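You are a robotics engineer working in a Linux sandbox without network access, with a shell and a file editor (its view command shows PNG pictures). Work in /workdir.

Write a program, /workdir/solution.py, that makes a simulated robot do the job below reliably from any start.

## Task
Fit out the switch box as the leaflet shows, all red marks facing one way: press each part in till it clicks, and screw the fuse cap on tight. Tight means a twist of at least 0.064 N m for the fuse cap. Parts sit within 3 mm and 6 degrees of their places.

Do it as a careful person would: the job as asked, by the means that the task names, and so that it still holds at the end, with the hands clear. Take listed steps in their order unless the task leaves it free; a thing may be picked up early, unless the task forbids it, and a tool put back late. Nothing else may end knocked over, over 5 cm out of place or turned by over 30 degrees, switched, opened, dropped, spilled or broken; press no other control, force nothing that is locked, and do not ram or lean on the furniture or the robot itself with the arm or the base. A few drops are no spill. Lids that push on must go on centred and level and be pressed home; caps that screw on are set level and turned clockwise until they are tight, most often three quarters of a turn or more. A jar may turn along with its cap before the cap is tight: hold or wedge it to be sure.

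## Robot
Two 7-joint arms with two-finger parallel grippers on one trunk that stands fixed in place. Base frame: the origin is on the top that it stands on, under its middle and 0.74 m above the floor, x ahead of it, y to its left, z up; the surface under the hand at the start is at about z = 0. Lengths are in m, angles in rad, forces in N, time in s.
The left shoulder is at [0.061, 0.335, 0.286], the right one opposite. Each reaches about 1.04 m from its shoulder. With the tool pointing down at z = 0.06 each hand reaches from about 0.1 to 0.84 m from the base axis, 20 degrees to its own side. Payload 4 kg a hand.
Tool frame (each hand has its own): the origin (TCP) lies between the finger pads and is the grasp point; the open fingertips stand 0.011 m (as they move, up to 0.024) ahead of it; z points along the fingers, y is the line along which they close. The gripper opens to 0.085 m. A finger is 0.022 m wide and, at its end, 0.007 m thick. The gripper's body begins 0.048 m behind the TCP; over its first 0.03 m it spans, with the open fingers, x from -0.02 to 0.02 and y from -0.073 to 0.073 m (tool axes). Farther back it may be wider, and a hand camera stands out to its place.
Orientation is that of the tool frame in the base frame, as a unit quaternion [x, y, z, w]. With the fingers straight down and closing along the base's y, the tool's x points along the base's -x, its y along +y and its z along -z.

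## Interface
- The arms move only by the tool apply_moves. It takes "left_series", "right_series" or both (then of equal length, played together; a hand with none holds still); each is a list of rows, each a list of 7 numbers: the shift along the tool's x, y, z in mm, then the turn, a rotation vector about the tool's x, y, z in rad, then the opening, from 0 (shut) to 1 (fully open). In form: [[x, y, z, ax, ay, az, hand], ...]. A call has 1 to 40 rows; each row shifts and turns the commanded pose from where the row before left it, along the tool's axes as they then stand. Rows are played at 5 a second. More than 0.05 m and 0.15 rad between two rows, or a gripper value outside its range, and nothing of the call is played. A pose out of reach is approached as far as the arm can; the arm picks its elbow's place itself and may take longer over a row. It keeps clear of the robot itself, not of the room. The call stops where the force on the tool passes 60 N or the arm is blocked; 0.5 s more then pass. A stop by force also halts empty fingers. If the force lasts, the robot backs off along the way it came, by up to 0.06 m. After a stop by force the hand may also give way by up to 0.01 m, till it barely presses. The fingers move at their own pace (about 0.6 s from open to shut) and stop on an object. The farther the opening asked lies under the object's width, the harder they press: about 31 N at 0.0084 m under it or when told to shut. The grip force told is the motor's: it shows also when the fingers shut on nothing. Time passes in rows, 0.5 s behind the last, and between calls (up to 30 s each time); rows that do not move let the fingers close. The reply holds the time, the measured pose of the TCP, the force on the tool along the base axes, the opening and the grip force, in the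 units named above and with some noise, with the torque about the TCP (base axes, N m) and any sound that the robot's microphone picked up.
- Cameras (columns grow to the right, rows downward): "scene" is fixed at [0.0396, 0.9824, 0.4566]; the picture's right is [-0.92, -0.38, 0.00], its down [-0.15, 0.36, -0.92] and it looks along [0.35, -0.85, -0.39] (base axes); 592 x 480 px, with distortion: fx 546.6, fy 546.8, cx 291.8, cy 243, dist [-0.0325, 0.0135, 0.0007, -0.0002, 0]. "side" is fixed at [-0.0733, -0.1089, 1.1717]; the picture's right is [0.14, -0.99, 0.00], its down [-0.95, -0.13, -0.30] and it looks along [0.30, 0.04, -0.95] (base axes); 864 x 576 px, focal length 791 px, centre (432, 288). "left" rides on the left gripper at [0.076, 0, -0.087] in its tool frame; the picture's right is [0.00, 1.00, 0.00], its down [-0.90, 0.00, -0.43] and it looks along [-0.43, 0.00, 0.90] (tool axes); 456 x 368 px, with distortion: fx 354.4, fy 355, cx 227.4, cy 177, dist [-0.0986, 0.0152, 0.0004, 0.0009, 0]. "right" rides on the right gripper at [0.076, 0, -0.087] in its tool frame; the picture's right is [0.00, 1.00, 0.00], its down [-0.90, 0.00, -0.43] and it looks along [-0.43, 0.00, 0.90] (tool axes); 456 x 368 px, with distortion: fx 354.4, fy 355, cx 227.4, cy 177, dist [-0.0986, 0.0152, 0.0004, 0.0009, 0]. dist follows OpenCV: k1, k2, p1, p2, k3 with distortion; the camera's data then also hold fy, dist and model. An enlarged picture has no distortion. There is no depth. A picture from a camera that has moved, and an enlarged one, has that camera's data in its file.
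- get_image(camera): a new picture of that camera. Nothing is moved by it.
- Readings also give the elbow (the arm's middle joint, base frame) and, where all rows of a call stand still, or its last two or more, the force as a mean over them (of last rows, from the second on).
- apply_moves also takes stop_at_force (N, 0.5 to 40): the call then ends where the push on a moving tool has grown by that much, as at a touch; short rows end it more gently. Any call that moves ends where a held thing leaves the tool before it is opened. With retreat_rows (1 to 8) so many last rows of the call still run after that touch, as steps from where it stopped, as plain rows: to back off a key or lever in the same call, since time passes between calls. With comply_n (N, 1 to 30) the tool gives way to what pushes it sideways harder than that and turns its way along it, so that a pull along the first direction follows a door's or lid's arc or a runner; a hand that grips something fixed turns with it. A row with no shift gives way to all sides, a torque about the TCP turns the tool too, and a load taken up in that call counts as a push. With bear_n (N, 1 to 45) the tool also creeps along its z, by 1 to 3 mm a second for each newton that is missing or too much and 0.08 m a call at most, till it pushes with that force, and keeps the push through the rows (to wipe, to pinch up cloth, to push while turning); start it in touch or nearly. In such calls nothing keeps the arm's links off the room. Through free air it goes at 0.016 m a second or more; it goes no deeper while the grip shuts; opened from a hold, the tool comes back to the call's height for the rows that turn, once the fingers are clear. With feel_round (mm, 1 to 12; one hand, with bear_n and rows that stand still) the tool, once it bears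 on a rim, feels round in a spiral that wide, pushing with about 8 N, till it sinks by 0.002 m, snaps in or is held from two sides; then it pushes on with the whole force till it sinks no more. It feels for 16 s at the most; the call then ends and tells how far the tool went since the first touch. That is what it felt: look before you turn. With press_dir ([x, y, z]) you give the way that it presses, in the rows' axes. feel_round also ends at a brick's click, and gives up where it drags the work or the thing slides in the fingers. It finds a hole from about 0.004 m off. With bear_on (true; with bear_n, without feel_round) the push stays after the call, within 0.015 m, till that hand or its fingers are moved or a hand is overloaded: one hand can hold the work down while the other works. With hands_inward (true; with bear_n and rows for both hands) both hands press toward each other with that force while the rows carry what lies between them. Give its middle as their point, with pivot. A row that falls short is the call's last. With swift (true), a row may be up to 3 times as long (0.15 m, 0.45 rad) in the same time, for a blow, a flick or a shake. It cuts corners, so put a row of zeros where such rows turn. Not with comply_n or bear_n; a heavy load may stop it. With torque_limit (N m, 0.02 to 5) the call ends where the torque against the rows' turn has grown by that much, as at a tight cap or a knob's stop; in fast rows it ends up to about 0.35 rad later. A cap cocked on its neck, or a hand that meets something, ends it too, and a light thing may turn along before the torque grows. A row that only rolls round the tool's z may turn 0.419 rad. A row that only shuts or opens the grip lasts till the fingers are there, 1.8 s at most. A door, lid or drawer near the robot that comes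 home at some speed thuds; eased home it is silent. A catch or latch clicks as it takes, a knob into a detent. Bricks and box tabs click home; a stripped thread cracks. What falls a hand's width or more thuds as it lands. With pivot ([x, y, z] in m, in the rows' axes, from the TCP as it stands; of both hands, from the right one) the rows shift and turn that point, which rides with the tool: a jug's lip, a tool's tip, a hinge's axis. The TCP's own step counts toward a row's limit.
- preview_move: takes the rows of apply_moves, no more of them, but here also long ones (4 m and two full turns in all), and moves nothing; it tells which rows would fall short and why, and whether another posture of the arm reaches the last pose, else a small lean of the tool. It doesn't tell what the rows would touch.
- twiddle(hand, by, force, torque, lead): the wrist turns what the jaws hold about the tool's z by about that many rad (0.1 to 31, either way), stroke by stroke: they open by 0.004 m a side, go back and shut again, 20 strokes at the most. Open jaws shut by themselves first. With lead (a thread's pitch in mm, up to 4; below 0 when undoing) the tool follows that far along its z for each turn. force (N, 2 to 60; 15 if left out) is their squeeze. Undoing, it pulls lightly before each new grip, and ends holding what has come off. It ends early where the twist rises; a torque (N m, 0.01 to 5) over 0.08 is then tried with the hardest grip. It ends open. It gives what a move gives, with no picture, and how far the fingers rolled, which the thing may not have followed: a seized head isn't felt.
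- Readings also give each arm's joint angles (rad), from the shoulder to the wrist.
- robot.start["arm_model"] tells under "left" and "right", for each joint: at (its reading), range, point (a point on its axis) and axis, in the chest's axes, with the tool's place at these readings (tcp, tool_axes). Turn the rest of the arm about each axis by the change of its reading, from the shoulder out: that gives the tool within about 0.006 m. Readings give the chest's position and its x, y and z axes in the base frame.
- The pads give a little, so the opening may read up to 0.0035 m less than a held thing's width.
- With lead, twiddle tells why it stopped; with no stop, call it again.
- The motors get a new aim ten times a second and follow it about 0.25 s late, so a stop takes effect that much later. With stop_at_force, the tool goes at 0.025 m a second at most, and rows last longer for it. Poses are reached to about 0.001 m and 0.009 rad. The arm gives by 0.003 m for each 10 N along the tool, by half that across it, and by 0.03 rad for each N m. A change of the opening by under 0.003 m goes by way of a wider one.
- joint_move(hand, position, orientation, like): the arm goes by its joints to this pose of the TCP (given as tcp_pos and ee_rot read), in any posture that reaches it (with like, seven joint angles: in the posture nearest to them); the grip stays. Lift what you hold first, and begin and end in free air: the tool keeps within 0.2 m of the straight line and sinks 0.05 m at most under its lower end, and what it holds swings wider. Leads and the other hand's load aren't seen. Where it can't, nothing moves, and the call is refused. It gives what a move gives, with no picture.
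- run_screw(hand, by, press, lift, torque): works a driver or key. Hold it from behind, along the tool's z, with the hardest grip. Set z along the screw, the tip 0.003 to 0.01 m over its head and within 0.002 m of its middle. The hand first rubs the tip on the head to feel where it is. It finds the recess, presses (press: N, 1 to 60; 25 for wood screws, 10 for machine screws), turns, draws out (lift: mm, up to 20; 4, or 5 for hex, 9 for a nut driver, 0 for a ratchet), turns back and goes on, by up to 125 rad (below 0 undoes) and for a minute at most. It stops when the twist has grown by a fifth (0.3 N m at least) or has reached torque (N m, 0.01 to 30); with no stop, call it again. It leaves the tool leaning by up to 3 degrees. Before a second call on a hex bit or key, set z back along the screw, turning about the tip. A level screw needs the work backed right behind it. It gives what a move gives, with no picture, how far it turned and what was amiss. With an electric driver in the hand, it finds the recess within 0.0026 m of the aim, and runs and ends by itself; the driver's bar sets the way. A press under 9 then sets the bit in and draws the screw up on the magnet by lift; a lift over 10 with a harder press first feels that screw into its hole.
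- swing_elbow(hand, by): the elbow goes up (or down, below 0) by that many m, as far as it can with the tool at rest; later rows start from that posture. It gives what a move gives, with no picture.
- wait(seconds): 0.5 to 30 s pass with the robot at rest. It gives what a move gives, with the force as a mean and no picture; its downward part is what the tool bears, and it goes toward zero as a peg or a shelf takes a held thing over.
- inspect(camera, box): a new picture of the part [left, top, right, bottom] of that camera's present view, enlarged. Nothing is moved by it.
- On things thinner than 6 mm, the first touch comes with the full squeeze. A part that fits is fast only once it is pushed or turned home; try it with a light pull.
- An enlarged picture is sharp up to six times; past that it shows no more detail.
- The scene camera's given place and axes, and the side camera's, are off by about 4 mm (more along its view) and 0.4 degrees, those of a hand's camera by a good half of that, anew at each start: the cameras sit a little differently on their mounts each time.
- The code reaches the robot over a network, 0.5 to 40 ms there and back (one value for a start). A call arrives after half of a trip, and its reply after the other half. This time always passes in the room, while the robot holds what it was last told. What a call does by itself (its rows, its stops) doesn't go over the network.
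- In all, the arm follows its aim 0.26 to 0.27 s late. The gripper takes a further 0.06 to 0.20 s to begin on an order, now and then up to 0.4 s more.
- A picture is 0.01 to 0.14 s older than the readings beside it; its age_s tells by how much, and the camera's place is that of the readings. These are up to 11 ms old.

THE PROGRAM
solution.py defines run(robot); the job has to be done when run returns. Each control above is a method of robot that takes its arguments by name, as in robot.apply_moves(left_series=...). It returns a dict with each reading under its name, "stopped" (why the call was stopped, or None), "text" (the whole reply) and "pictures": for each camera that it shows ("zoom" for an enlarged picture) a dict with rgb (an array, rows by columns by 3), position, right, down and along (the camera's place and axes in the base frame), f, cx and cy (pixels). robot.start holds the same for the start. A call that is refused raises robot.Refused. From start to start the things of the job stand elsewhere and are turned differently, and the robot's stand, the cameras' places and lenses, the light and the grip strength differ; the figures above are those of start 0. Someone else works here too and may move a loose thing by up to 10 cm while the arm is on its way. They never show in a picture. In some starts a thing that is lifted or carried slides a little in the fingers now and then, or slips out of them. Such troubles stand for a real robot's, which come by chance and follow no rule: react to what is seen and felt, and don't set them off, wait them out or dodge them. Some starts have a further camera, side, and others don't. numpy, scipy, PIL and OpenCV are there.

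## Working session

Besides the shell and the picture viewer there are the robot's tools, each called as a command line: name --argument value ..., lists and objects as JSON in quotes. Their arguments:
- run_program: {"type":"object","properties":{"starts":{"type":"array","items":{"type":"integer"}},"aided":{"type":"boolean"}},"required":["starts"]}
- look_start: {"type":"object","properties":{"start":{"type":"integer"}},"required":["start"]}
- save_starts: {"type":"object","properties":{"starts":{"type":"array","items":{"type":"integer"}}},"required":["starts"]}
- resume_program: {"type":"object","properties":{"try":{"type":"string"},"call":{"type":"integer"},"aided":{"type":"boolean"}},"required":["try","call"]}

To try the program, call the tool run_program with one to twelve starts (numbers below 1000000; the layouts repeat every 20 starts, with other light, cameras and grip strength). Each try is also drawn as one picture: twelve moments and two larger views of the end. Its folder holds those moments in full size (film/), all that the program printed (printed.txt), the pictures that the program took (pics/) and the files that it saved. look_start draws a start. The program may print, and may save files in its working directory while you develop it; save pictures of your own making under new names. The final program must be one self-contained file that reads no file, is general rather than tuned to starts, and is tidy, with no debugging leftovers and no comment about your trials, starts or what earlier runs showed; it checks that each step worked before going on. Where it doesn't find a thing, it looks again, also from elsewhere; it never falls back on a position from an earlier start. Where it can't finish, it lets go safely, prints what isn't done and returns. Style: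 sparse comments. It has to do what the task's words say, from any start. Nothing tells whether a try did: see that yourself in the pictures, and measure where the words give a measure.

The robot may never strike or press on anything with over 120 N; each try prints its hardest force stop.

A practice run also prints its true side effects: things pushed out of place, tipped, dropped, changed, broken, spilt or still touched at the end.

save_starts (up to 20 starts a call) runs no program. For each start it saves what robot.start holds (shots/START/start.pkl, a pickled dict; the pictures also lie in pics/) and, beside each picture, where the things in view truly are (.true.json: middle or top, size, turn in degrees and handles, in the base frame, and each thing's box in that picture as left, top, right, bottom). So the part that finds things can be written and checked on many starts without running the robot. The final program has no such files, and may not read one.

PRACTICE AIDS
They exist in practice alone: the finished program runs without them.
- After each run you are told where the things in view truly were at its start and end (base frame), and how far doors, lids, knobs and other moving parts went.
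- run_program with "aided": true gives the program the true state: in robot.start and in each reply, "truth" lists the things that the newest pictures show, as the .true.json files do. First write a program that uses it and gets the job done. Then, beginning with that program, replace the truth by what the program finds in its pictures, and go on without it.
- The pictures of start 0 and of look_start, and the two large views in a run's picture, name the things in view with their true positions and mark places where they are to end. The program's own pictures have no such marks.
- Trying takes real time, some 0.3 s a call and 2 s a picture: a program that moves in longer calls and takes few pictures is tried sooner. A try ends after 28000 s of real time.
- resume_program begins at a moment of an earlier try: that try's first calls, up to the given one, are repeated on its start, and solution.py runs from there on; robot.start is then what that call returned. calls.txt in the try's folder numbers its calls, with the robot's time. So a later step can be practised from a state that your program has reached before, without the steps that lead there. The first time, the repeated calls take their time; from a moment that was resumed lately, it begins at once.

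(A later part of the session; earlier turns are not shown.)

```bash
cd /workdir; ls; wc -l src/*.py; cat my/mk.sh; cat my/devtail.py; ls runs | tail -5
```

```text
my
pics
runs
shots
solution.py
src
start0
  136 src/arm.py
  167 src/find.py
  377 src/geom.py
   33 src/hand.py
  305 src/job.py
   56 src/kin.py
   70 src/parts.py
  173 src/plan.py
  168 src/room.py
  326 src/scout.py
  145 src/see.py
 1956 total
#!/bin/bash
# mk.sh [dev] [out]: builds solution.py
cd /workdir; python3 - "$@" <<'P'
import re,sys
parts=[re.sub(r'(?m)^from (geom|kin|parts|find|hand|see|arm|room|plan|scout) import \*\n','',open(f'src/{m}.py').read()).strip('\n') for m in 'geom parts find hand see kin arm room plan scout job'.split()]
s='\n\n\n'.join(parts)+'\n'
if sys.argv[1:2]==['dev']: s+=open('my/devtail.py').read()
open(sys.argv[2] if sys.argv[2:] else 'solution.py','w').write(s)
P


# ---- development harness ----
import sys, os, pickle, time, traceback, resource
np.set_printoptions(precision=1, suppress=True, linewidth=200)
LOG = []
class Recorder:
    def __init__(s, robot): s.robot, s.start, s.Refused, s.calls, s.t, s.n = robot, robot.start, robot.Refused, [], 0, 0; s.truth = []
    def __getattr__(s, name):
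        def call(**k):
            s.n += 1
            if s.t > LIMIT: raise TimeUp
            try: r = getattr(s.robot, name)(**k)
            except s.robot.Refused as e:
                s.calls.append((name, k, str(e))); say('REFUSED', name, str(e)[:200]); raise
            keep = dict(r)
            if 'pictures' in r: keep['pictures'] = {c: dict(p, rgb=int(p['rgb'].sum())) for c, p in r['pictures'].items()}
            s.calls.append((name, k, keep)); s.t = r.get('t', s.t); s.truth = r.get('truth', []) if name == 'inspect' else s.truth
            if name != 'inspect':
                extra = [l for l in r['text'].split('\n') if not l.startswith(('left_', 'right_', 'chest', 't:', 'stops so far')) and 'joints allow' not in l and not l.startswith('truth')]
                h = k.get('hand') or ('left' if 'left_series' in k else 'right')
                opts = {a: b for a, b in k.items() if a in ('stop_at_force', 'bear_n', 'feel_round', 'torque_limit')}
                if extra or opts or name == 'twiddle': say('  ', name[:5], h[0], opts or '', np.array(r[h + '_tcp_pos']) * 1000, 'F', r[h + '_contact_force'], 'gap', r[h + '_finger_gap'], ' / '.join(extra)[:330])
            return r
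        return call
def say(*a):
    LOG.append(f'{REC.n:4d} {REC.t:6.1f} ' + ' '.join(map(str, a)))
    if ECHO: print(LOG[-1])
def ps(T): return f"{T[:3, 3] * 1000} yaw {np.degrees(np.arctan2(T[1, 0], T[0, 0])):.1f} tilt {np.degrees(np.arccos(min(1, T[2, 2]))):.1f}"
def ts(t): return t and f"{t.kind} mid {t.middle * 1000} yaw {np.degrees(np.arctan2(t.T[1, 0], t.T[0, 0])):.1f} tilt {np.degrees(np.arccos(min(1, t.T[2, 2]))):.1f} fit {t.fit:.2f} v{len(t.views)}"
def delta(A, B): D = inv(A) @ B; return f"{D[:3, 3] * 1000} {np.degrees(rotvec(D[:3, :3]))}"
def wrap(cls, name, before=None, after=None):
    f = getattr(cls, name)
    def g(*a, **k):
        b = before(*a, **k) if before else None
        r = f(*a, **k)
        if after: after(r, b, *a, **k)
        return r
    setattr(cls, name, g)
ECHO, STASH = False, {}
KIND = {'cartridge fuse': 'fuse', 'switch box': 'box', 'trim frame': 'frame', 'regulator knob': 'knob', 'three-pin adaptor': 'adaptor', 'plug-in night lamp': 'night lamp'}
def true_off(t):
    L = [x for x in REC.truth if KIND.get(x['name'], x['name'].replace(' module', '')) == t.kind]
    if not L: return '-'
    x = min(L, key=lambda x: np.linalg.norm(x['centre'] - t.middle))
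    return f"{(x['centre'] - t.middle) @ t.T[:3, :3] * 1000} t{x.get('tilt')}"
_support, _judged = support, judged
def support(*a, **k):
    r = STASH['support'] = _support(*a, **k); return r
def judged(*a, **k):
    r = _judged(*a, **k); STASH.setdefault('judged', []).append(r); STASH['judged'] = STASH['judged'][-10:]; return r
wrap(Scout, 'survey', after=lambda r, b, s: say('table', s.room.table.ravel() * 1000, *[f'| {t.kind} {ps(t.T)}' for t in s.room.of('leaflet', 'tray', 'rack', 'box')]))
wrap(Scout, 'calibrate', after=lambda r, b, s, arm: say('calib', arm.hand, delta(np.eye(4), arm.mount), 'box', ps(s.room.box.T), 'sup %.2f' % STASH['support'][0], 'gain', *arm.gain.round(3)))
wrap(Scout, 'find_box', after=lambda r, b, s, arm: say('FOUND BOX', ps(s.room.box.T), 'sup %.2f' % STASH['support'][0]))
wrap(Scout, 'make_out', after=lambda r, b, s, *a, **k: say('see', ts(r), r and r.sure and 'SURE' or ''))
wrap(Scout, 'visit', after=lambda r, b, s, spot, d, *a, **k: say('visit', r.hand, spot * 1000, d))
wrap(Scout, 'examine', after=lambda r, b, s, arm, part: say('examined', part.kind, '->', delta(part.T, r.T) if r else 'GONE'))
wrap(Scout, 'doubt', after=lambda r, b, s, spot=None: spot is not None and say('DOUBT', spot * 1000))
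wrap(Scout, 'seek', after=lambda r, b, s, c=None: (not c or s.missing()) and say('seek', s.missing(), len(s.room.of(*PARTS)), 'parts'))
wrap(Scout, 'track_box', lambda s, *a: s.room.box.T, lambda r, b, s, *a: say('box', delta(b, s.room.box.T), 'sup %.2f %.0f' % STASH['support']))
wrap(Planner, 'transfer', after=lambda r, b, s, part, g, c, fitting: say('plan', 'direct' if fitting else 'STAGE', r and f"{r[0].hand} cost {r[3]:.1f} lean {np.degrees(np.arccos(np.clip(-r[1][2, 2], -1, 1))):.0f} goal {r[2][:3, 3] * 1000}"))
wrap(Job, 'fit', lambda s: say('==', s.todo[0].kind), lambda r, b, s: r and say('done', s.fitted[-1].kind, s.fitted[-1].seat, 'clicks', s.room.readings['clicks']))
wrap(Job, 'pick', after=lambda r, b, s, arm, part, G: say('pick', r, 'gap %.1f' % (arm.gap * 1000)))
wrap(Job, 'put_down', lambda s, arm, goal: say('PUT', arm.held.kind, ps(goal)))
wrap(Job, 'push_in', lambda s, arm, goal, e: say('over', delta(goal, arm.held.T), 'true', true_off(arm.held)), lambda r, b, s, arm, goal, e: say('in', *map(bool, r), delta(goal, arm.held.T)))
wrap(Job, 'seated', after=lambda r, b, s, arm, step, c: say('seated', r, delta(s.place(step), STASH['judged'][-1].T), 'fit %.2f' % STASH['judged'][-1].fit))
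wrap(Job, 'press', lambda s, step: say('PRESS', step.kind))
wrap(Job, 'tighten', lambda s, step: say('TIGHTEN'), lambda r, b, s, step: say('tight', s.turned))
import re
START = int((re.findall(r'start(\d+)', os.environ.get('DEV_RUN', os.getcwd())) or [0])[-1])
DICE, DROPPED = np.random.default_rng(START), set()
def test_drop(r, b, job, arm, part, G):
    """Practice only: lets the part go on the way, to exercise the recovery."""
    n = len(job.todo)
    if not r or not 1000 <= START < 2000 or n in DROPPED: return
    DROPPED.add(n)
    if DICE.random() > (0.3 if n > 7 else 0.4 if n > 5 else 0.75): return
    a, tilt = DICE.choice([0, DICE.uniform(), DICE.uniform(), 1]), DICE.normal(0, 0.2, 3) * (X + Y) * (DICE.random() < 0.6)
    T = pose(Rot.from_rotvec(tilt).as_matrix() @ arm.aim[:3, :3], arm.aim[:3, 3] + a * (job.place(job.todo[0])[:3, 3] - arm.held.middle) * (X + Y))
    with contextlib.suppress(Trouble): job.room.move(arm, aloft(T, arm.outline()))
    if not arm.holding: raise Trouble('slip')
    say('DROP', part.kind, arm.held.middle * 1000)
    arm.robot.apply_moves(**{arm.hand + '_series': [[0, 0, 0, 0, 0, 0, min((arm.gap + 0.012) / WIDEST, 1)]]})
    arm.rows([STILL])
wrap(Job, 'pick', after=test_drop)
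_print = print
def print(*a):
    _print(*a)
    if sys.exc_info()[0] not in (None, Trouble): say('CRASH', traceback.format_exc())
class TimeUp(BaseException): pass
LIMIT = 3600 if 1000 <= START < 2000 else 2000
_init = Trouble.__init__
def _trouble(s, *a): _init(s, *a); say('TROUBLE', *a)
Trouble.__init__ = _trouble
_run = run
def run(robot):
    global REC
    REC, t0 = Recorder(robot), time.process_time()
    try: _run(REC)
    except (Exception, TimeUp): say('CRASH', traceback.format_exc()); _print(LOG[-1])
    say('end cpu %.0f rss %d %s' % (time.process_time() - t0, resource.getrusage(0).ru_maxrss / 1000, os.getcwd())); print(LOG[-1])
    if type(robot).__name__ != 'Replay':
        open('log.txt', 'w').write('\n'.join(LOG) + '\n'); pickle.dump((dict(robot.start), REC.calls), open('rec.pkl', 'wb'))
028_start77
028_start78
028_start79
029_start81
029_start98
```

```bash
cd /workdir; cat src/job.py src/plan.py
```

```text
from scout import *

# The leaflet's steps: kind, place of its foot in the box's frame, and height of the foot where it first touches (mm).
Step = collections.namedtuple('Step', 'kind seat entry')
BACK_ROW = ('pilot lamp', 'narrow switch', 'three-pin socket', 'fan regulator')
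FRONT_ROW = ('fuse holder', 'narrow switch', 'two-pin socket', 'wide switch')
STEPS = [Step(kind, (x, y, 24), 42) for y, row in zip(SLOT_Y, (BACK_ROW, FRONT_ROW)) for x, kind in zip(SLOT_X, row)]
STEPS += [Step('frame', (0, y, 42), 54) for y in SLOT_Y]
STEPS += [Step('fuse', (SLOT_X[0], SLOT_Y[1], 36), 60), Step('knob', (SLOT_X[3], SLOT_Y[0], 54), 65),
          Step('fuse cap', (SLOT_X[0], SLOT_Y[1], 58), 68),
          Step('adaptor', (SLOT_X[2], SLOT_Y[0], 38.5), 54), Step('night lamp', (SLOT_X[2], SLOT_Y[1], 38), 54)]
# Opening of the fingers, and height above the foot, at which the fingertips press a part home (mm).
PRESS = {kind: (37, 30) for kind in PARTS} | {'frame': (50, 10), 'fuse': (0, 31.7), 'knob': (0, 16.5), 'adaptor': (10, 48), 'night lamp': (0, 61)}
SILENT = ('fuse', 'fuse cap')
# Parts that would unlatch their module if they were pulled out again.
RIDERS = ('knob', 'adaptor', 'night lamp')
CAP_TWIST, CAP_GRASP = 0.12, pose(DOWN, (0.005 + tip(0.022)) * Z)
ATTEMPTS = 20


class Job:
    def __init__(self, robot):
        self.room = Room(robot)
        self.scout, self.planner = Scout(self.room), Planner(self.room)
        self.todo, self.fitted, self.turned, self.tight = list(STEPS), [], 0, False

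    def place(self, step):
        return self.room.box.T @ pose(p=np.multiply(step.seat, MM))

    def goals(self, step):
        """Poses in which the part may be let go at its seat, and their costs. The fuse may fall the last bit."""
        goals = twins(SHAPES[step.kind], self.place(step))
        if step.kind == 'fuse':
            return np.concatenate([lifted(goals, h) for h in (0.005, 0.01, 0.015)]), np.repeat([0, 0.4, 1], len(goals))
        return goals, np.zeros(len(goals))

    def pick(self, arm, part, grasp):
        """Takes the part up, unless a closer look shows that it is not as thought."""
        room, planned = self.room, part.T @ grasp
        part.failed.append((arm, planned))
        room.rise(arm)
        arm.grip(WIDEST)
        room.travel(arm, backed(planned, STAND_OFF))
        seen = self.scout.examine(arm, part)
        self.scout.scan(arm)
        if seen not in room.things or not seen.sure:
            return False
        if seen.kind != part.kind or np.abs(seen.T - part.T)[:3].max(0) @ [1, 0, 1, 15] > 0.25:
            part.failed.pop()
            return False
        T, across = seen.T @ grasp, width(seen, grasp)
        opening, space = self.planner.opening(seen, grasp)
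        if space < -0.0005:
            return False
        arm.grip(opening)
        arm.go(backed(T, 0.045))
        arm.line(T, 0.005, stop_at_force=5)
        if np.linalg.norm(arm.T[:3, 3] - T[:3, 3]) > 0.003:
            arm.line(backed(T, 0.06))
            raise Trouble(f'the fingers did not get round the {part.kind}')
        arm.grip(across - 0.015)
        off = inv(arm.T) @ T
        arm.held, arm.origin, arm.grasp = seen, seen.T, grasp @ inv(pose(rot(Y, rotvec(off[:3, :3])[1]), off[:3, 3] * (X + Z)))
        room.things.remove(seen)
        if arm.gap > across + 0.002 or not arm.holding or arm.line(lifted(arm.aim, 0.012), 0.004, stop_at_force=6):
            self.let_go(arm, opening)
            self.scout.forget(seen)
            raise Trouble(f'the {part.kind} did not come up in the grip')
        room.rise(arm)
        return True

    def let_go(self, arm, opening):
        arm.held = None
        arm.grip(opening)
        arm.line(backed(arm.aim, 0.05), 0.015)
        self.room.rise(arm)

    def put_down(self, arm, goal):
        part = arm.held
        self.room.travel(arm, lifted(goal, 0.026) @ arm.grasp)
        arm.line(lifted(goal, -0.004) @ arm.grasp, 0.0013, stop_at_force=2.5)
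        if part.T[2, 3] > goal[2, 3] + 0.009:
            arm.bear(8, feel_round=3)
        part.views, part.looks, part.sure = [], 0, part.upright
        self.room.things.append(part)
        self.let_go(arm, arm.span + 0.008)

    def recover(self):
        """Frees both hands, putting back what they hold."""
        for arm in self.room.arms:
            if arm.held and not arm.holding:
                self.scout.forget(arm.held)
                arm.held = None
            self.room.rise(arm)
            if arm.held:
                self.put_down(arm, arm.origin)

    def choose(self, kind):
        """The best known part of the kind: first any that lies on the box; of the frames, the one that lies first on the rack."""
        first = [rack.T @ [*np.multiply(RACK_PLACES[1][1], MM), 1] for rack in self.room.of('rack') if kind == 'frame']
        self.scout.seek(kind)
        parts = [part for part in self.room.of(kind) if part.sure]
        if not parts:
            raise Trouble(f'no {kind} was found')
        return max(parts, key=lambda part: part.fit - 0.1 * len(part.failed) + 3 * self.room.on_box(part)
                   + any(np.linalg.norm(part.T[:, 3] - at) < 0.04 for at in first))

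    def shift(self, part, plan):
        arm, grasp, goal, _ = plan
        if self.pick(arm, part, grasp):
            self.put_down(arm, goal)

    def fetch(self, step):
        """Takes up a part so that it can be fitted, and gives the arm; or else moves it, or what is in the way, to a better place."""
        part = self.choose(step.kind)
        others = [thing for thing in self.room.of(*PARTS) if thing.sure and thing is not part]
        for thing in filter(self.room.on_box, others):
            if detour := self.planner.staging(thing):
                return self.shift(thing, detour)
        plan = self.planner.transfer(part, *self.goals(step), True)
        detour = None if plan and (plan[3] < 3 or part.kind == 'fuse') else self.planner.staging(part)
        if plan and (not detour or plan[3] < detour[3] + 1.5):
            return plan[0] if self.pick(plan[0], part, plan[1]) else None
        if detour:
            return self.shift(part, detour)
        for thing in sorted(others, key=lambda thing: thing.distance(part.corners).min()):
            if thing.distance(part.corners).min() < 0.07 and (detour := self.planner.staging(thing)):
                return self.shift(thing, detour)
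        self.scout.forget(part)
        raise Trouble(f'no way to grip the {part.kind}')

    def line_up(self, arm, step):
        """Brings the held part to just over its seat, going by the newest pictures of the box; gives its goal."""
        room = self.room
        for _ in range(5):
            goal = self.planner.goal(arm, *self.goals(step))
            if goal is None:
                raise Trouble(f'the {step.kind} cannot be fitted as it is held')
            place = inv(room.box.T) @ goal
            room.travel(arm, aloft(goal @ arm.grasp, arm.outline()))
            if step.kind == 'knob':
                arm.grasp = inv(striped(arm.held.T, self.scout.look(arm, arm.held.corners, 0.005, arm.held))) @ arm.T
            for height in (13, 7):
                if not self.scout.track_box(arm):
                    break
                goal = room.box.T @ place
                if self.planner.goal(arm, goal[None], np.zeros(1)) is None:
                    break
                arm.go(lifted(goal, (step.entry + height) * MM - goal[2, 3]) @ arm.grasp)
            else:
                return goal
        raise Trouble(f'the {step.kind} could not be lined up')

    def push_in(self, arm, goal, entry):
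        """Lowers the held part and presses it home; tells whether it got there, and whether it clicked."""
        part, clicks = arm.held, self.room.clicks

        def state():
            clicked = self.room.clicks > clicks
            return part.T[2, 3] - goal[2, 3] < 0.004 + 0.0025 * clicked, clicked

        arm.line(lifted(goal, (entry + 0.0015 - goal[2, 3]) * (part.kind != 'fuse')) @ arm.grasp, 0.0013, stop_at_force=3)
        if part.kind != 'fuse':
            arm.bear(7, 14)
        if part.T[2, 3] > entry - 0.003:
            arm.bear(8, feel_round=3)
        for force in () if part.kind in SILENT else (12, 18, 25):
            if part.T[2, 3] < entry - 0.003 and not all(state()):
                arm.bear(force)
        return state()

    def reach(self, arm, step, grasp, height):
        """Brings the empty hand to a height over a grasp of a fitted part, going by a new picture of the box; gives the grasp's pose."""
        self.room.travel(arm, aloft(self.place(step) @ grasp, arm.outline()))
        if not self.scout.track_box(arm):
            raise Trouble('the box has been moved')
        arm.go(lifted(self.place(step) @ grasp, height))
        return self.place(step) @ grasp

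    def tighten(self, step):
        """Screws the cap on, stroke by stroke, till the twist rises. One that jams early sits cocked, and is undone."""
        arm, grasp, stroke = self.planner.stroke(self.place(step), CAP_GRASP)
        arm.grip(0.034)
        T, stopped = self.reach(arm, step, grasp, 0.025), None
        if arm.line(T, 0.004, stop_at_force=4):
            raise Trouble('the fingers did not get round the fuse cap')
        for _ in range(int(6 * np.pi / stroke)):
            arm.line(T)
            arm.go(T)
            stopped = arm.twiddle(stroke, 15, torque=CAP_TWIST)
            self.turned += abs(arm.readings['fingers rolled'])
            if stopped:
                break
        self.tight = 'torque' in (stopped or '') and self.turned > np.pi
        if self.turned <= np.pi:
            arm.twiddle(-self.turned - 0.5, 30)
            self.turned = 0
        self.let_go(arm, 0.036)
        if not self.tight:
            raise Trouble('the fuse cap is not tight yet')

    def press(self, step):
        """Presses a fitted part home with the fingertips, on its rim or its top."""
        room, (gap, height), turn = self.room, np.multiply(PRESS[step.kind], MM), 0
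        if step.kind == 'three-pin socket' and any(other.kind == 'adaptor' for other in self.fitted):
            gap, turn = 0.0425, np.pi / 2
        G = np.array([pose(rot(Z, turn + k * np.pi) @ rot(Y, lean) @ DOWN) @ pose(p=-tip(gap) * Z) for k in (0, 1) for lean in (0, 0.2, -0.2)])
        G = lifted(G, height + 0.011 * np.abs(G[:, 2, 0]))
        costs = [strain(arm, self.place(step) @ G, 0.05) + (arm is not room.active) * 0.1 for arm in room.arms]
        k, i = np.unravel_index(np.argmin(costs), np.shape(costs))
        arm, clicks = room.arms[k], room.clicks
        arm.grip(gap)
        arm.line(lifted(self.reach(arm, step, G[i], 0.022), -0.002), 0.0015, stop_at_force=4)
        for force in (4,) if step.kind == 'fuse' else (8, 16, 26):
            if room.clicks <= clicks:
                arm.bear(force)
        room.rise(arm)

    def latch(self):
        """Presses parts home, the newest and those near it first, till every one has been heard to click."""
        newest, latching = self.fitted[-1], [step for step in self.fitted if step.kind not in SILENT]
        for step in sorted(latching, key=lambda step: np.linalg.norm(np.subtract(step.seat, newest.seat) * [1, 1, 0.1])):
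            if self.room.clicks < len(latching):
                self.press(step)
        if self.room.clicks < len(latching):
            print(f'A click was not heard at the {newest.kind}, though all parts were pressed home.')
        self.room.readings['clicks'] = len(latching)

    def seated(self, arm, step, clicked):
        """Checks by eye that the part sits at its seat; if it does, it counts as a piece of the box from now on."""
        box, shape, T = self.room.box, SHAPES[step.kind], self.place(step)
        view = self.scout.look(arm, apply(T, shape.corners), 0.01)
        if judged(step.kind, T, [view], (0.001, 0.001, 0.002, 0.01, 0.01, 0.02)).fit < (0.35 if clicked else 0.5):
            return False
        solids, marks = ([(points + step.seat, paint) for points, paint in pieces] for pieces in (shape.solids, shape.marks))
        box.shape = Shape(box.shape.solids + solids, box.shape.marks + marks, 2)
        return True

    def fit(self):
        """Fits the next part. A frame that doesn't click on one row is tried on the other."""
        kind = self.todo[0].kind
        arm = self.fetch(self.todo[0])
        if not arm:
            return False
        steps = [step for step in self.todo if step.kind == kind] if kind == 'frame' else self.todo[:1]
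        for step, last in zip(itertools.cycle(steps), (False, False, True)):
            home, clicked = self.push_in(arm, self.line_up(arm, step), step.entry * MM)
            if home and (clicked or last or kind in SILENT + RIDERS):
                break
            self.room.rise(arm)
        else:
            raise Trouble(f'the {kind} did not go in')
        if kind != 'fuse':
            arm.bear(3, 4)
        self.let_go(arm, arm.span + 0.007)
        if not self.seated(arm, step, clicked):
            self.scout.doubt(self.place(step)[:3, 3])
            raise Trouble(f'the {kind} does not sit as it should')
        self.todo.remove(step)
        self.fitted.append(step)
        self.scout.wanted[kind] -= 1
        return True

    def persist(self, action, *arguments):
        """Tries an action till it no longer runs into trouble or asks to be done again."""
        for _ in range(ATTEMPTS):
            try:
                self.recover()
                if action(*arguments) is not False:
                    return
            except (Trouble, ArithmeticError, LookupError, ValueError, cv2.error) as trouble:
                print(f'Trying again: {trouble}.')
        raise Trouble('too many tries')

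    def work(self):
        self.persist(self.scout.survey)
        self.persist(self.scout.seek)
        self.scout.box_used = True
        while self.todo:
            self.persist(self.fit)
            if self.fitted[-1].kind in SILENT:
                self.persist(self.press if self.fitted[-1].kind == 'fuse' else self.tighten, self.fitted[-1])
            self.persist(self.latch)

    def finish(self):
        """Leaves the hands empty and clear; a part that can't be put back is set down where it is."""
        with contextlib.suppress(Trouble):
            self.recover()
        for arm in self.room.arms:
            if arm.holding:
                arm.line(lifted(arm.T, -arm.held.corners[:, 2].min()), 0.005, stop_at_force=3)
                self.let_go(arm, arm.span + 0.008)
        for arm in self.room.arms:
            self.room.park(arm)


def run(robot):
    job = Job(robot)
    for stage in (job.work, job.finish):
        try:
            stage()
        except Trouble as trouble:
            print(f'Stopped: {trouble}.')
    left = [step.kind for step in job.todo] + ['tightening the fuse cap'] * (not job.tight)
    print(f'Not done: {", ".join(left)}.' if left else 'The switch box is fitted out.')
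from room import *

# Heights of the grip above the foot (mm) for fitting a part, the most that the tool may lean then (degrees), and other heights.
HOLDS = {kind: ([25.5], 20, [14, 5]) for kind in PARTS} | {
    'frame': ([8.5], 20, []), 'fuse': ([25.5, 28], 90, [16, 5]), 'knob': ([9.5], 20, [4.5]), 'fuse cap': ([12.5, 17.5], 20, [5]),
    'adaptor': ([32.5, 39], 60, [22]), 'night lamp': ([26.5, 31], 60, [21])}
LEANS = np.radians([0, -8, 8, -16, 16, *range(30, 181, 15), *range(-165, -20, 15)])
# How far the fingertips reach past the point gripped, how far aside on the pads it lies (mm), and how little that is liked.
BITES, CORNER_BITES = [(4.5, 0, 0), (2.5, 0, 0.4), (8, 0, 0.3)], [(1.4, -9.3, 1), (1.4, 9.3, 1)]
ROUND = ('fuse', 'knob', 'fuse cap')
# Parts with a rocker or pins, which are not gripped from foot to top.
DELICATE = ('narrow switch', 'wide switch', 'adaptor', 'night lamp')
TOP_HEAVY = ('fuse', 'adaptor', 'night lamp')
STAND_OFF = 0.1


def level_turn(part):
    """The turn about its axis that brings a lying round part's y level."""
    return np.arctan2(part.T[2, 1], part.T[2, 0]) if part.kind in ROUND and abs(part.T[2, 2]) < 0.99 else 0


def pinches(part, fitting):
    """Ways to pinch the part: axes whose y is the line of closing, the point gripped, the width there, and how little it is liked."""
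    (heights, _, others), rounded = HOLDS[part.kind], part.kind in ROUND
    for turn in level_turn(part) + np.arange(0, 24, 1 if rounded else 6) * np.pi / 12:
        A, on_ribs = rot(Z, turn), (part.kind == 'knob') * np.cos(KNOB_RIBS * turn / 2) ** 2
        along, across = np.ptp(part.shape.corners @ A[:, :2], axis=0)
        for height, aside in itertools.product(heights + others * (not fitting), [0] if rounded else [0, -1, 1, -2, 2] + [-4, 4] * (not fitting)):
            p, dislike = A[:, 0] * aside * along / 10 + height * MM * Z, 0.3 * abs(aside) + 0.06 * abs(height - heights[0]) + 0.6 * on_ribs
            if across < 0.07:
                yield A, p, across, dislike
            if part.kind == 'frame' and not fitting and abs(aside) < 2:
                yield from ((A, p + side * A[:, 1] * (across - BAR) / 2, BAR, dislike + 10 * across) for side in (-1, 1))
    if not fitting and part.kind not in DELICATE + ('frame',) and abs(part.T[2, 2]) < 0.7:
        top = rot(Z, np.arctan2(part.T[2, 1], part.T[2, 0]) + np.pi / 2)
        for side in (-1, 1):
            yield top @ rot(X, np.pi / 2) @ rot(Z, (1 + side) * np.pi / 2), part.shape.middle, 2 * part.shape.middle[2], 1


def grasps(part, fitting, floor):
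    """Tool poses in the part's frame that grip it, to fit it or only to move it, and how little each is to be liked."""
    leans = LEANS[np.abs(LEANS) < np.radians(HOLDS[part.kind][1] + 1)] if fitting else LEANS
    bites = BITES + CORNER_BITES * (part.kind == 'fuse' or part.kind in ROUND and not fitting)
    G, dislikes = [], []
    for A, p, across, dislike in pinches(part, fitting):
        for lean, R in zip(leans, A @ rot(Y, leans) @ DOWN):
            up = part.T[2, :3] @ R
            for depth, shift, more in bites:
                if up[2] < 0.05 and part.T[2] @ [*p, 1] + (up[0] * shift + up[2] * depth - 11 * abs(up[0])) * MM > floor:
                    G.append(pose(R, p + R @ [shift * MM, 0, depth * MM - tip(across)]))
                    dislikes.append(dislike + more + abs(lean))
    return np.reshape(G, (-1, 4, 4)), np.array(dislikes)


def lowest(goals, G):
    """The height of the open gripper's lowest point, for each grasp and each of the part's poses."""
    ups, like = np.unique(goals[:, 2].round(5), axis=0, return_inverse=True)
    return (carried(G, gripper(WIDEST).corners) @ ups[:, :3].T + ups[:, 3]).min(1)[:, like.ravel()]


def stations(T, back):
    """The poses that the tool passes when it works at T."""
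    return np.array([T, lifted(T, 0.11), backed(T, back), aloft(backed(T, back), gripper(WIDEST).corners)])


def strain(arm, T, back):
    """How awkward it is to work at about each tool pose and to come to it from back along the tool; infinite if it can't be done."""
    _, first, like = np.unique((T[:, :3] * [30, 30, 30, 40]).round().reshape(-1, 12), axis=0, return_index=True, return_inverse=True)
    T = T[first]
    cost, downward = np.full(len(T), np.inf), np.flatnonzero(T[:, 2, 2] < 0.05)
    for i in np.array_split(downward, len(downward) // 4000 + 1) if len(downward) else ():
        q, valid = arm.chain.solve(stations(T[i], back).reshape(-1, 4, 4))
        q, valid = q.reshape(4, -1, 7), valid.reshape(4, -1).all(0)
        slack = np.minimum(q - arm.chain.range[:, 0], arm.chain.range[:, 1] - q)
        slack[..., 3] = np.minimum(slack[..., 3], q[..., 3] - 0.35)
        awkward = np.arccos(-T[i, 2, 2].clip(-1, 1)) + 2 * np.maximum(0.25 - slack.min((0, 2)), 0) + 0.05 * np.abs(q[0, :, 6])
        cost[i] = np.where(valid & (np.ptp(q, axis=0).max(1) < 1), awkward, np.inf)
    return cost[like.ravel()]


class Planner:
    """Chooses the arm, the grasp and where a part is put."""

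    def __init__(self, room):
        self.room = room

    def free(self, arm, T, gap, back):
        q, valid = arm.chain.solve(stations(T, back))
        return valid.all() and self.room.spare(arm, q[:1], gripper(gap).cloud)[0] > 0 and self.room.spare(arm, q[2:], gripper(WIDEST).cloud).min() > 0.01

    def opening(self, part, grasp):
        """How wide to open the fingers for the grasp, and the room that this leaves."""
        T, across = part.T @ grasp, width(part, grasp)
        shut = min(self.room.clearance(T, across + 0.002, part), self.room.clearance(backed(T, STAND_OFF), WIDEST) - 0.005)
        if shut < 0:
            return across, shut
        return max(((gap, min(shut, self.room.clearance(T, gap))) for gap in across + np.array([0.02, 0.014, 0.008])), key=lambda o: min(o[1], 0.006))

    def can_put(self, arm, part, grasp, goal, least=0.0006):
        T, across = goal @ grasp, width(part, grasp)
        return all(self.room.clearance(T, gap, part) > least for gap in (across - 0.003, across + 0.007)) and self.free(arm, T, across, 0.05)

    def options(self, arms, G, cost, goals, goal_costs):
        """Arms, grasps and goals that are in reach, the best first."""
        found = []
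        for arm, arm_cost in zip(arms, cost):
            i, k = np.nonzero(np.isfinite(arm_cost[:, None]) & (lowest(goals, G) > 0))
            total = arm_cost[i] + goal_costs[k] + strain(arm, goals[k] @ G[i], 0.05)
            found += [(total[n], arm, i[n], goals[k[n]]) for n in np.flatnonzero(np.isfinite(total))]
        return sorted(found, key=lambda option: option[0])

    def transfer(self, part, goals, goal_costs, fitting):
        """The best arm, grasp and goal to take the part to one of the goals, and their cost; None if there is no way."""
        G, dislike = grasps(part, fitting, self.room.floor(part.middle))
        cost = [dislike + strain(arm, part.T @ G, STAND_OFF) + 0.3 * (arm is not self.room.active) + part.failures(arm, G) for arm in self.room.arms]

        @functools.lru_cache(None)
        def tightness(arm, i):
            gap, room = self.opening(part, G[i])
            return max(0.004 - room, 0) / 0.004 if room > 0.0006 and self.free(arm, part.T @ G[i], gap, STAND_OFF) else np.inf

        best, least = None, np.inf
        for total, arm, i, goal in self.options(self.room.arms, G, cost, goals, goal_costs):
            if total >= least:
                break
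            if total + tightness(arm, i) < least and self.can_put(arm, part, G[i], goal):
                least = total + tightness(arm, i)
                best = arm, G[i], goal, least
        return best

    def goal(self, arm, goals, goal_costs):
        """The best of the goals for what the arm holds. The fingers may touch down just short of it."""
        for _, _, _, goal in self.options([arm], arm.grasp[None], np.zeros((1, 1)), goals, goal_costs):
            if self.can_put(arm, arm.held, arm.grasp, lifted(goal, 0.002), -0.0005):
                return goal

    def stroke(self, T, grasp):
        """The arm that best turns a part at T about its axis, the grasp to begin each stroke with, and the stroke's angle."""
        G, found = grasp @ [pose(R) for R in rot(Z, np.arange(84) * 0.1)], []
        for arm in self.room.arms:
            q, valid = arm.chain.solve(T @ G)
            spare = self.room.spare(arm, q, gripper(0.036).cloud) * (valid & np.r_[True, np.abs(np.diff(q[:, 6])) < 1])
            cost = strain(arm, T @ G, 0.05) + 0.2 * (arm is not self.room.active)
            for i, n in itertools.product(range(63), range(5, 21)):
                least, roll = spare[i:i + n + 1].min(), np.abs(q[i:i + n + 1, 6]).max()
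                if least > 0.005:
                    found.append((cost[i] + 0.2 * roll + 150 * max(0.02 - least, 0) - 0.1 * n, arm, G[i], 0.1 * n))
        return min(found, key=lambda option: option[0])[1:]

    def stages(self, part, tilts):
        """Poses, tilted by any of the angles, in which the part can be put down on free ground that both arms reach, and their costs."""
        room, rng = self.room, np.random.default_rng(len(part.failed))
        spots = GROUND[::5, ::5].reshape(-1, 3)
        spots = spots[((spots[:, :2] > room.table[0] + 0.1) & (spots[:, :2] < room.table[1] - 0.1)).all(1)]
        taken = np.concatenate([apply(t.T, t.shape.cloud) for t in room.things if t is not part])
        space = cKDTree(taken[taken[:, 2] > 0.006, :2]).query(spots[:, :2])[0] - part.shape.radius
        reach = np.array([np.linalg.norm(spots[:, :2] - arm.chain.shoulder[:2], axis=1) for arm in room.arms])
        cost = 5 * np.maximum(np.abs(reach - 0.46) - 0.17, 0).sum(0) + 10 * np.maximum(0.06 - space, 0) + np.where(space < 0.01, np.inf, 0)
        cost += np.linalg.norm(spots - room.box.middle, axis=1)
        attitudes = np.unique([rot(axis, np.radians(tilt)).round(9) for tilt in tilts for axis in (X, -X, Y, -Y)], axis=0)
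        R, goals, costs = (rot(Z, np.arange(8) * np.pi / 4)[:, None] @ attitudes @ rot(Z, -level_turn(part))).reshape(-1, 3, 3), [], []
        while len(goals) < 4 and np.isfinite(cost.min()):
            spot = spots[np.argmin(cost)]
            goals.append(resting(part.shape, R, spot[None] + room.floor(spot) * Z))
            costs.append(cost.min() + (np.abs(R[:, 2]).max(1) < 0.99) + rng.uniform(0, 0.3 * len(part.failed), len(R)))
            cost[np.linalg.norm(spots - spot, axis=1) < 0.1] = np.inf
        return np.reshape(goals, (-1, 4, 4)), np.ravel(costs)

    def staging(self, part):
        """A plan to put the part down on free ground: upright, else on its side, else upside down. It may rock the last bit."""
        for tilts in ((0,) if part.kind in TOP_HEAVY else (0, 20), (90, 105), (180,)):
            if plan := self.transfer(part, *self.stages(part, tilts), False):
                return plan
```

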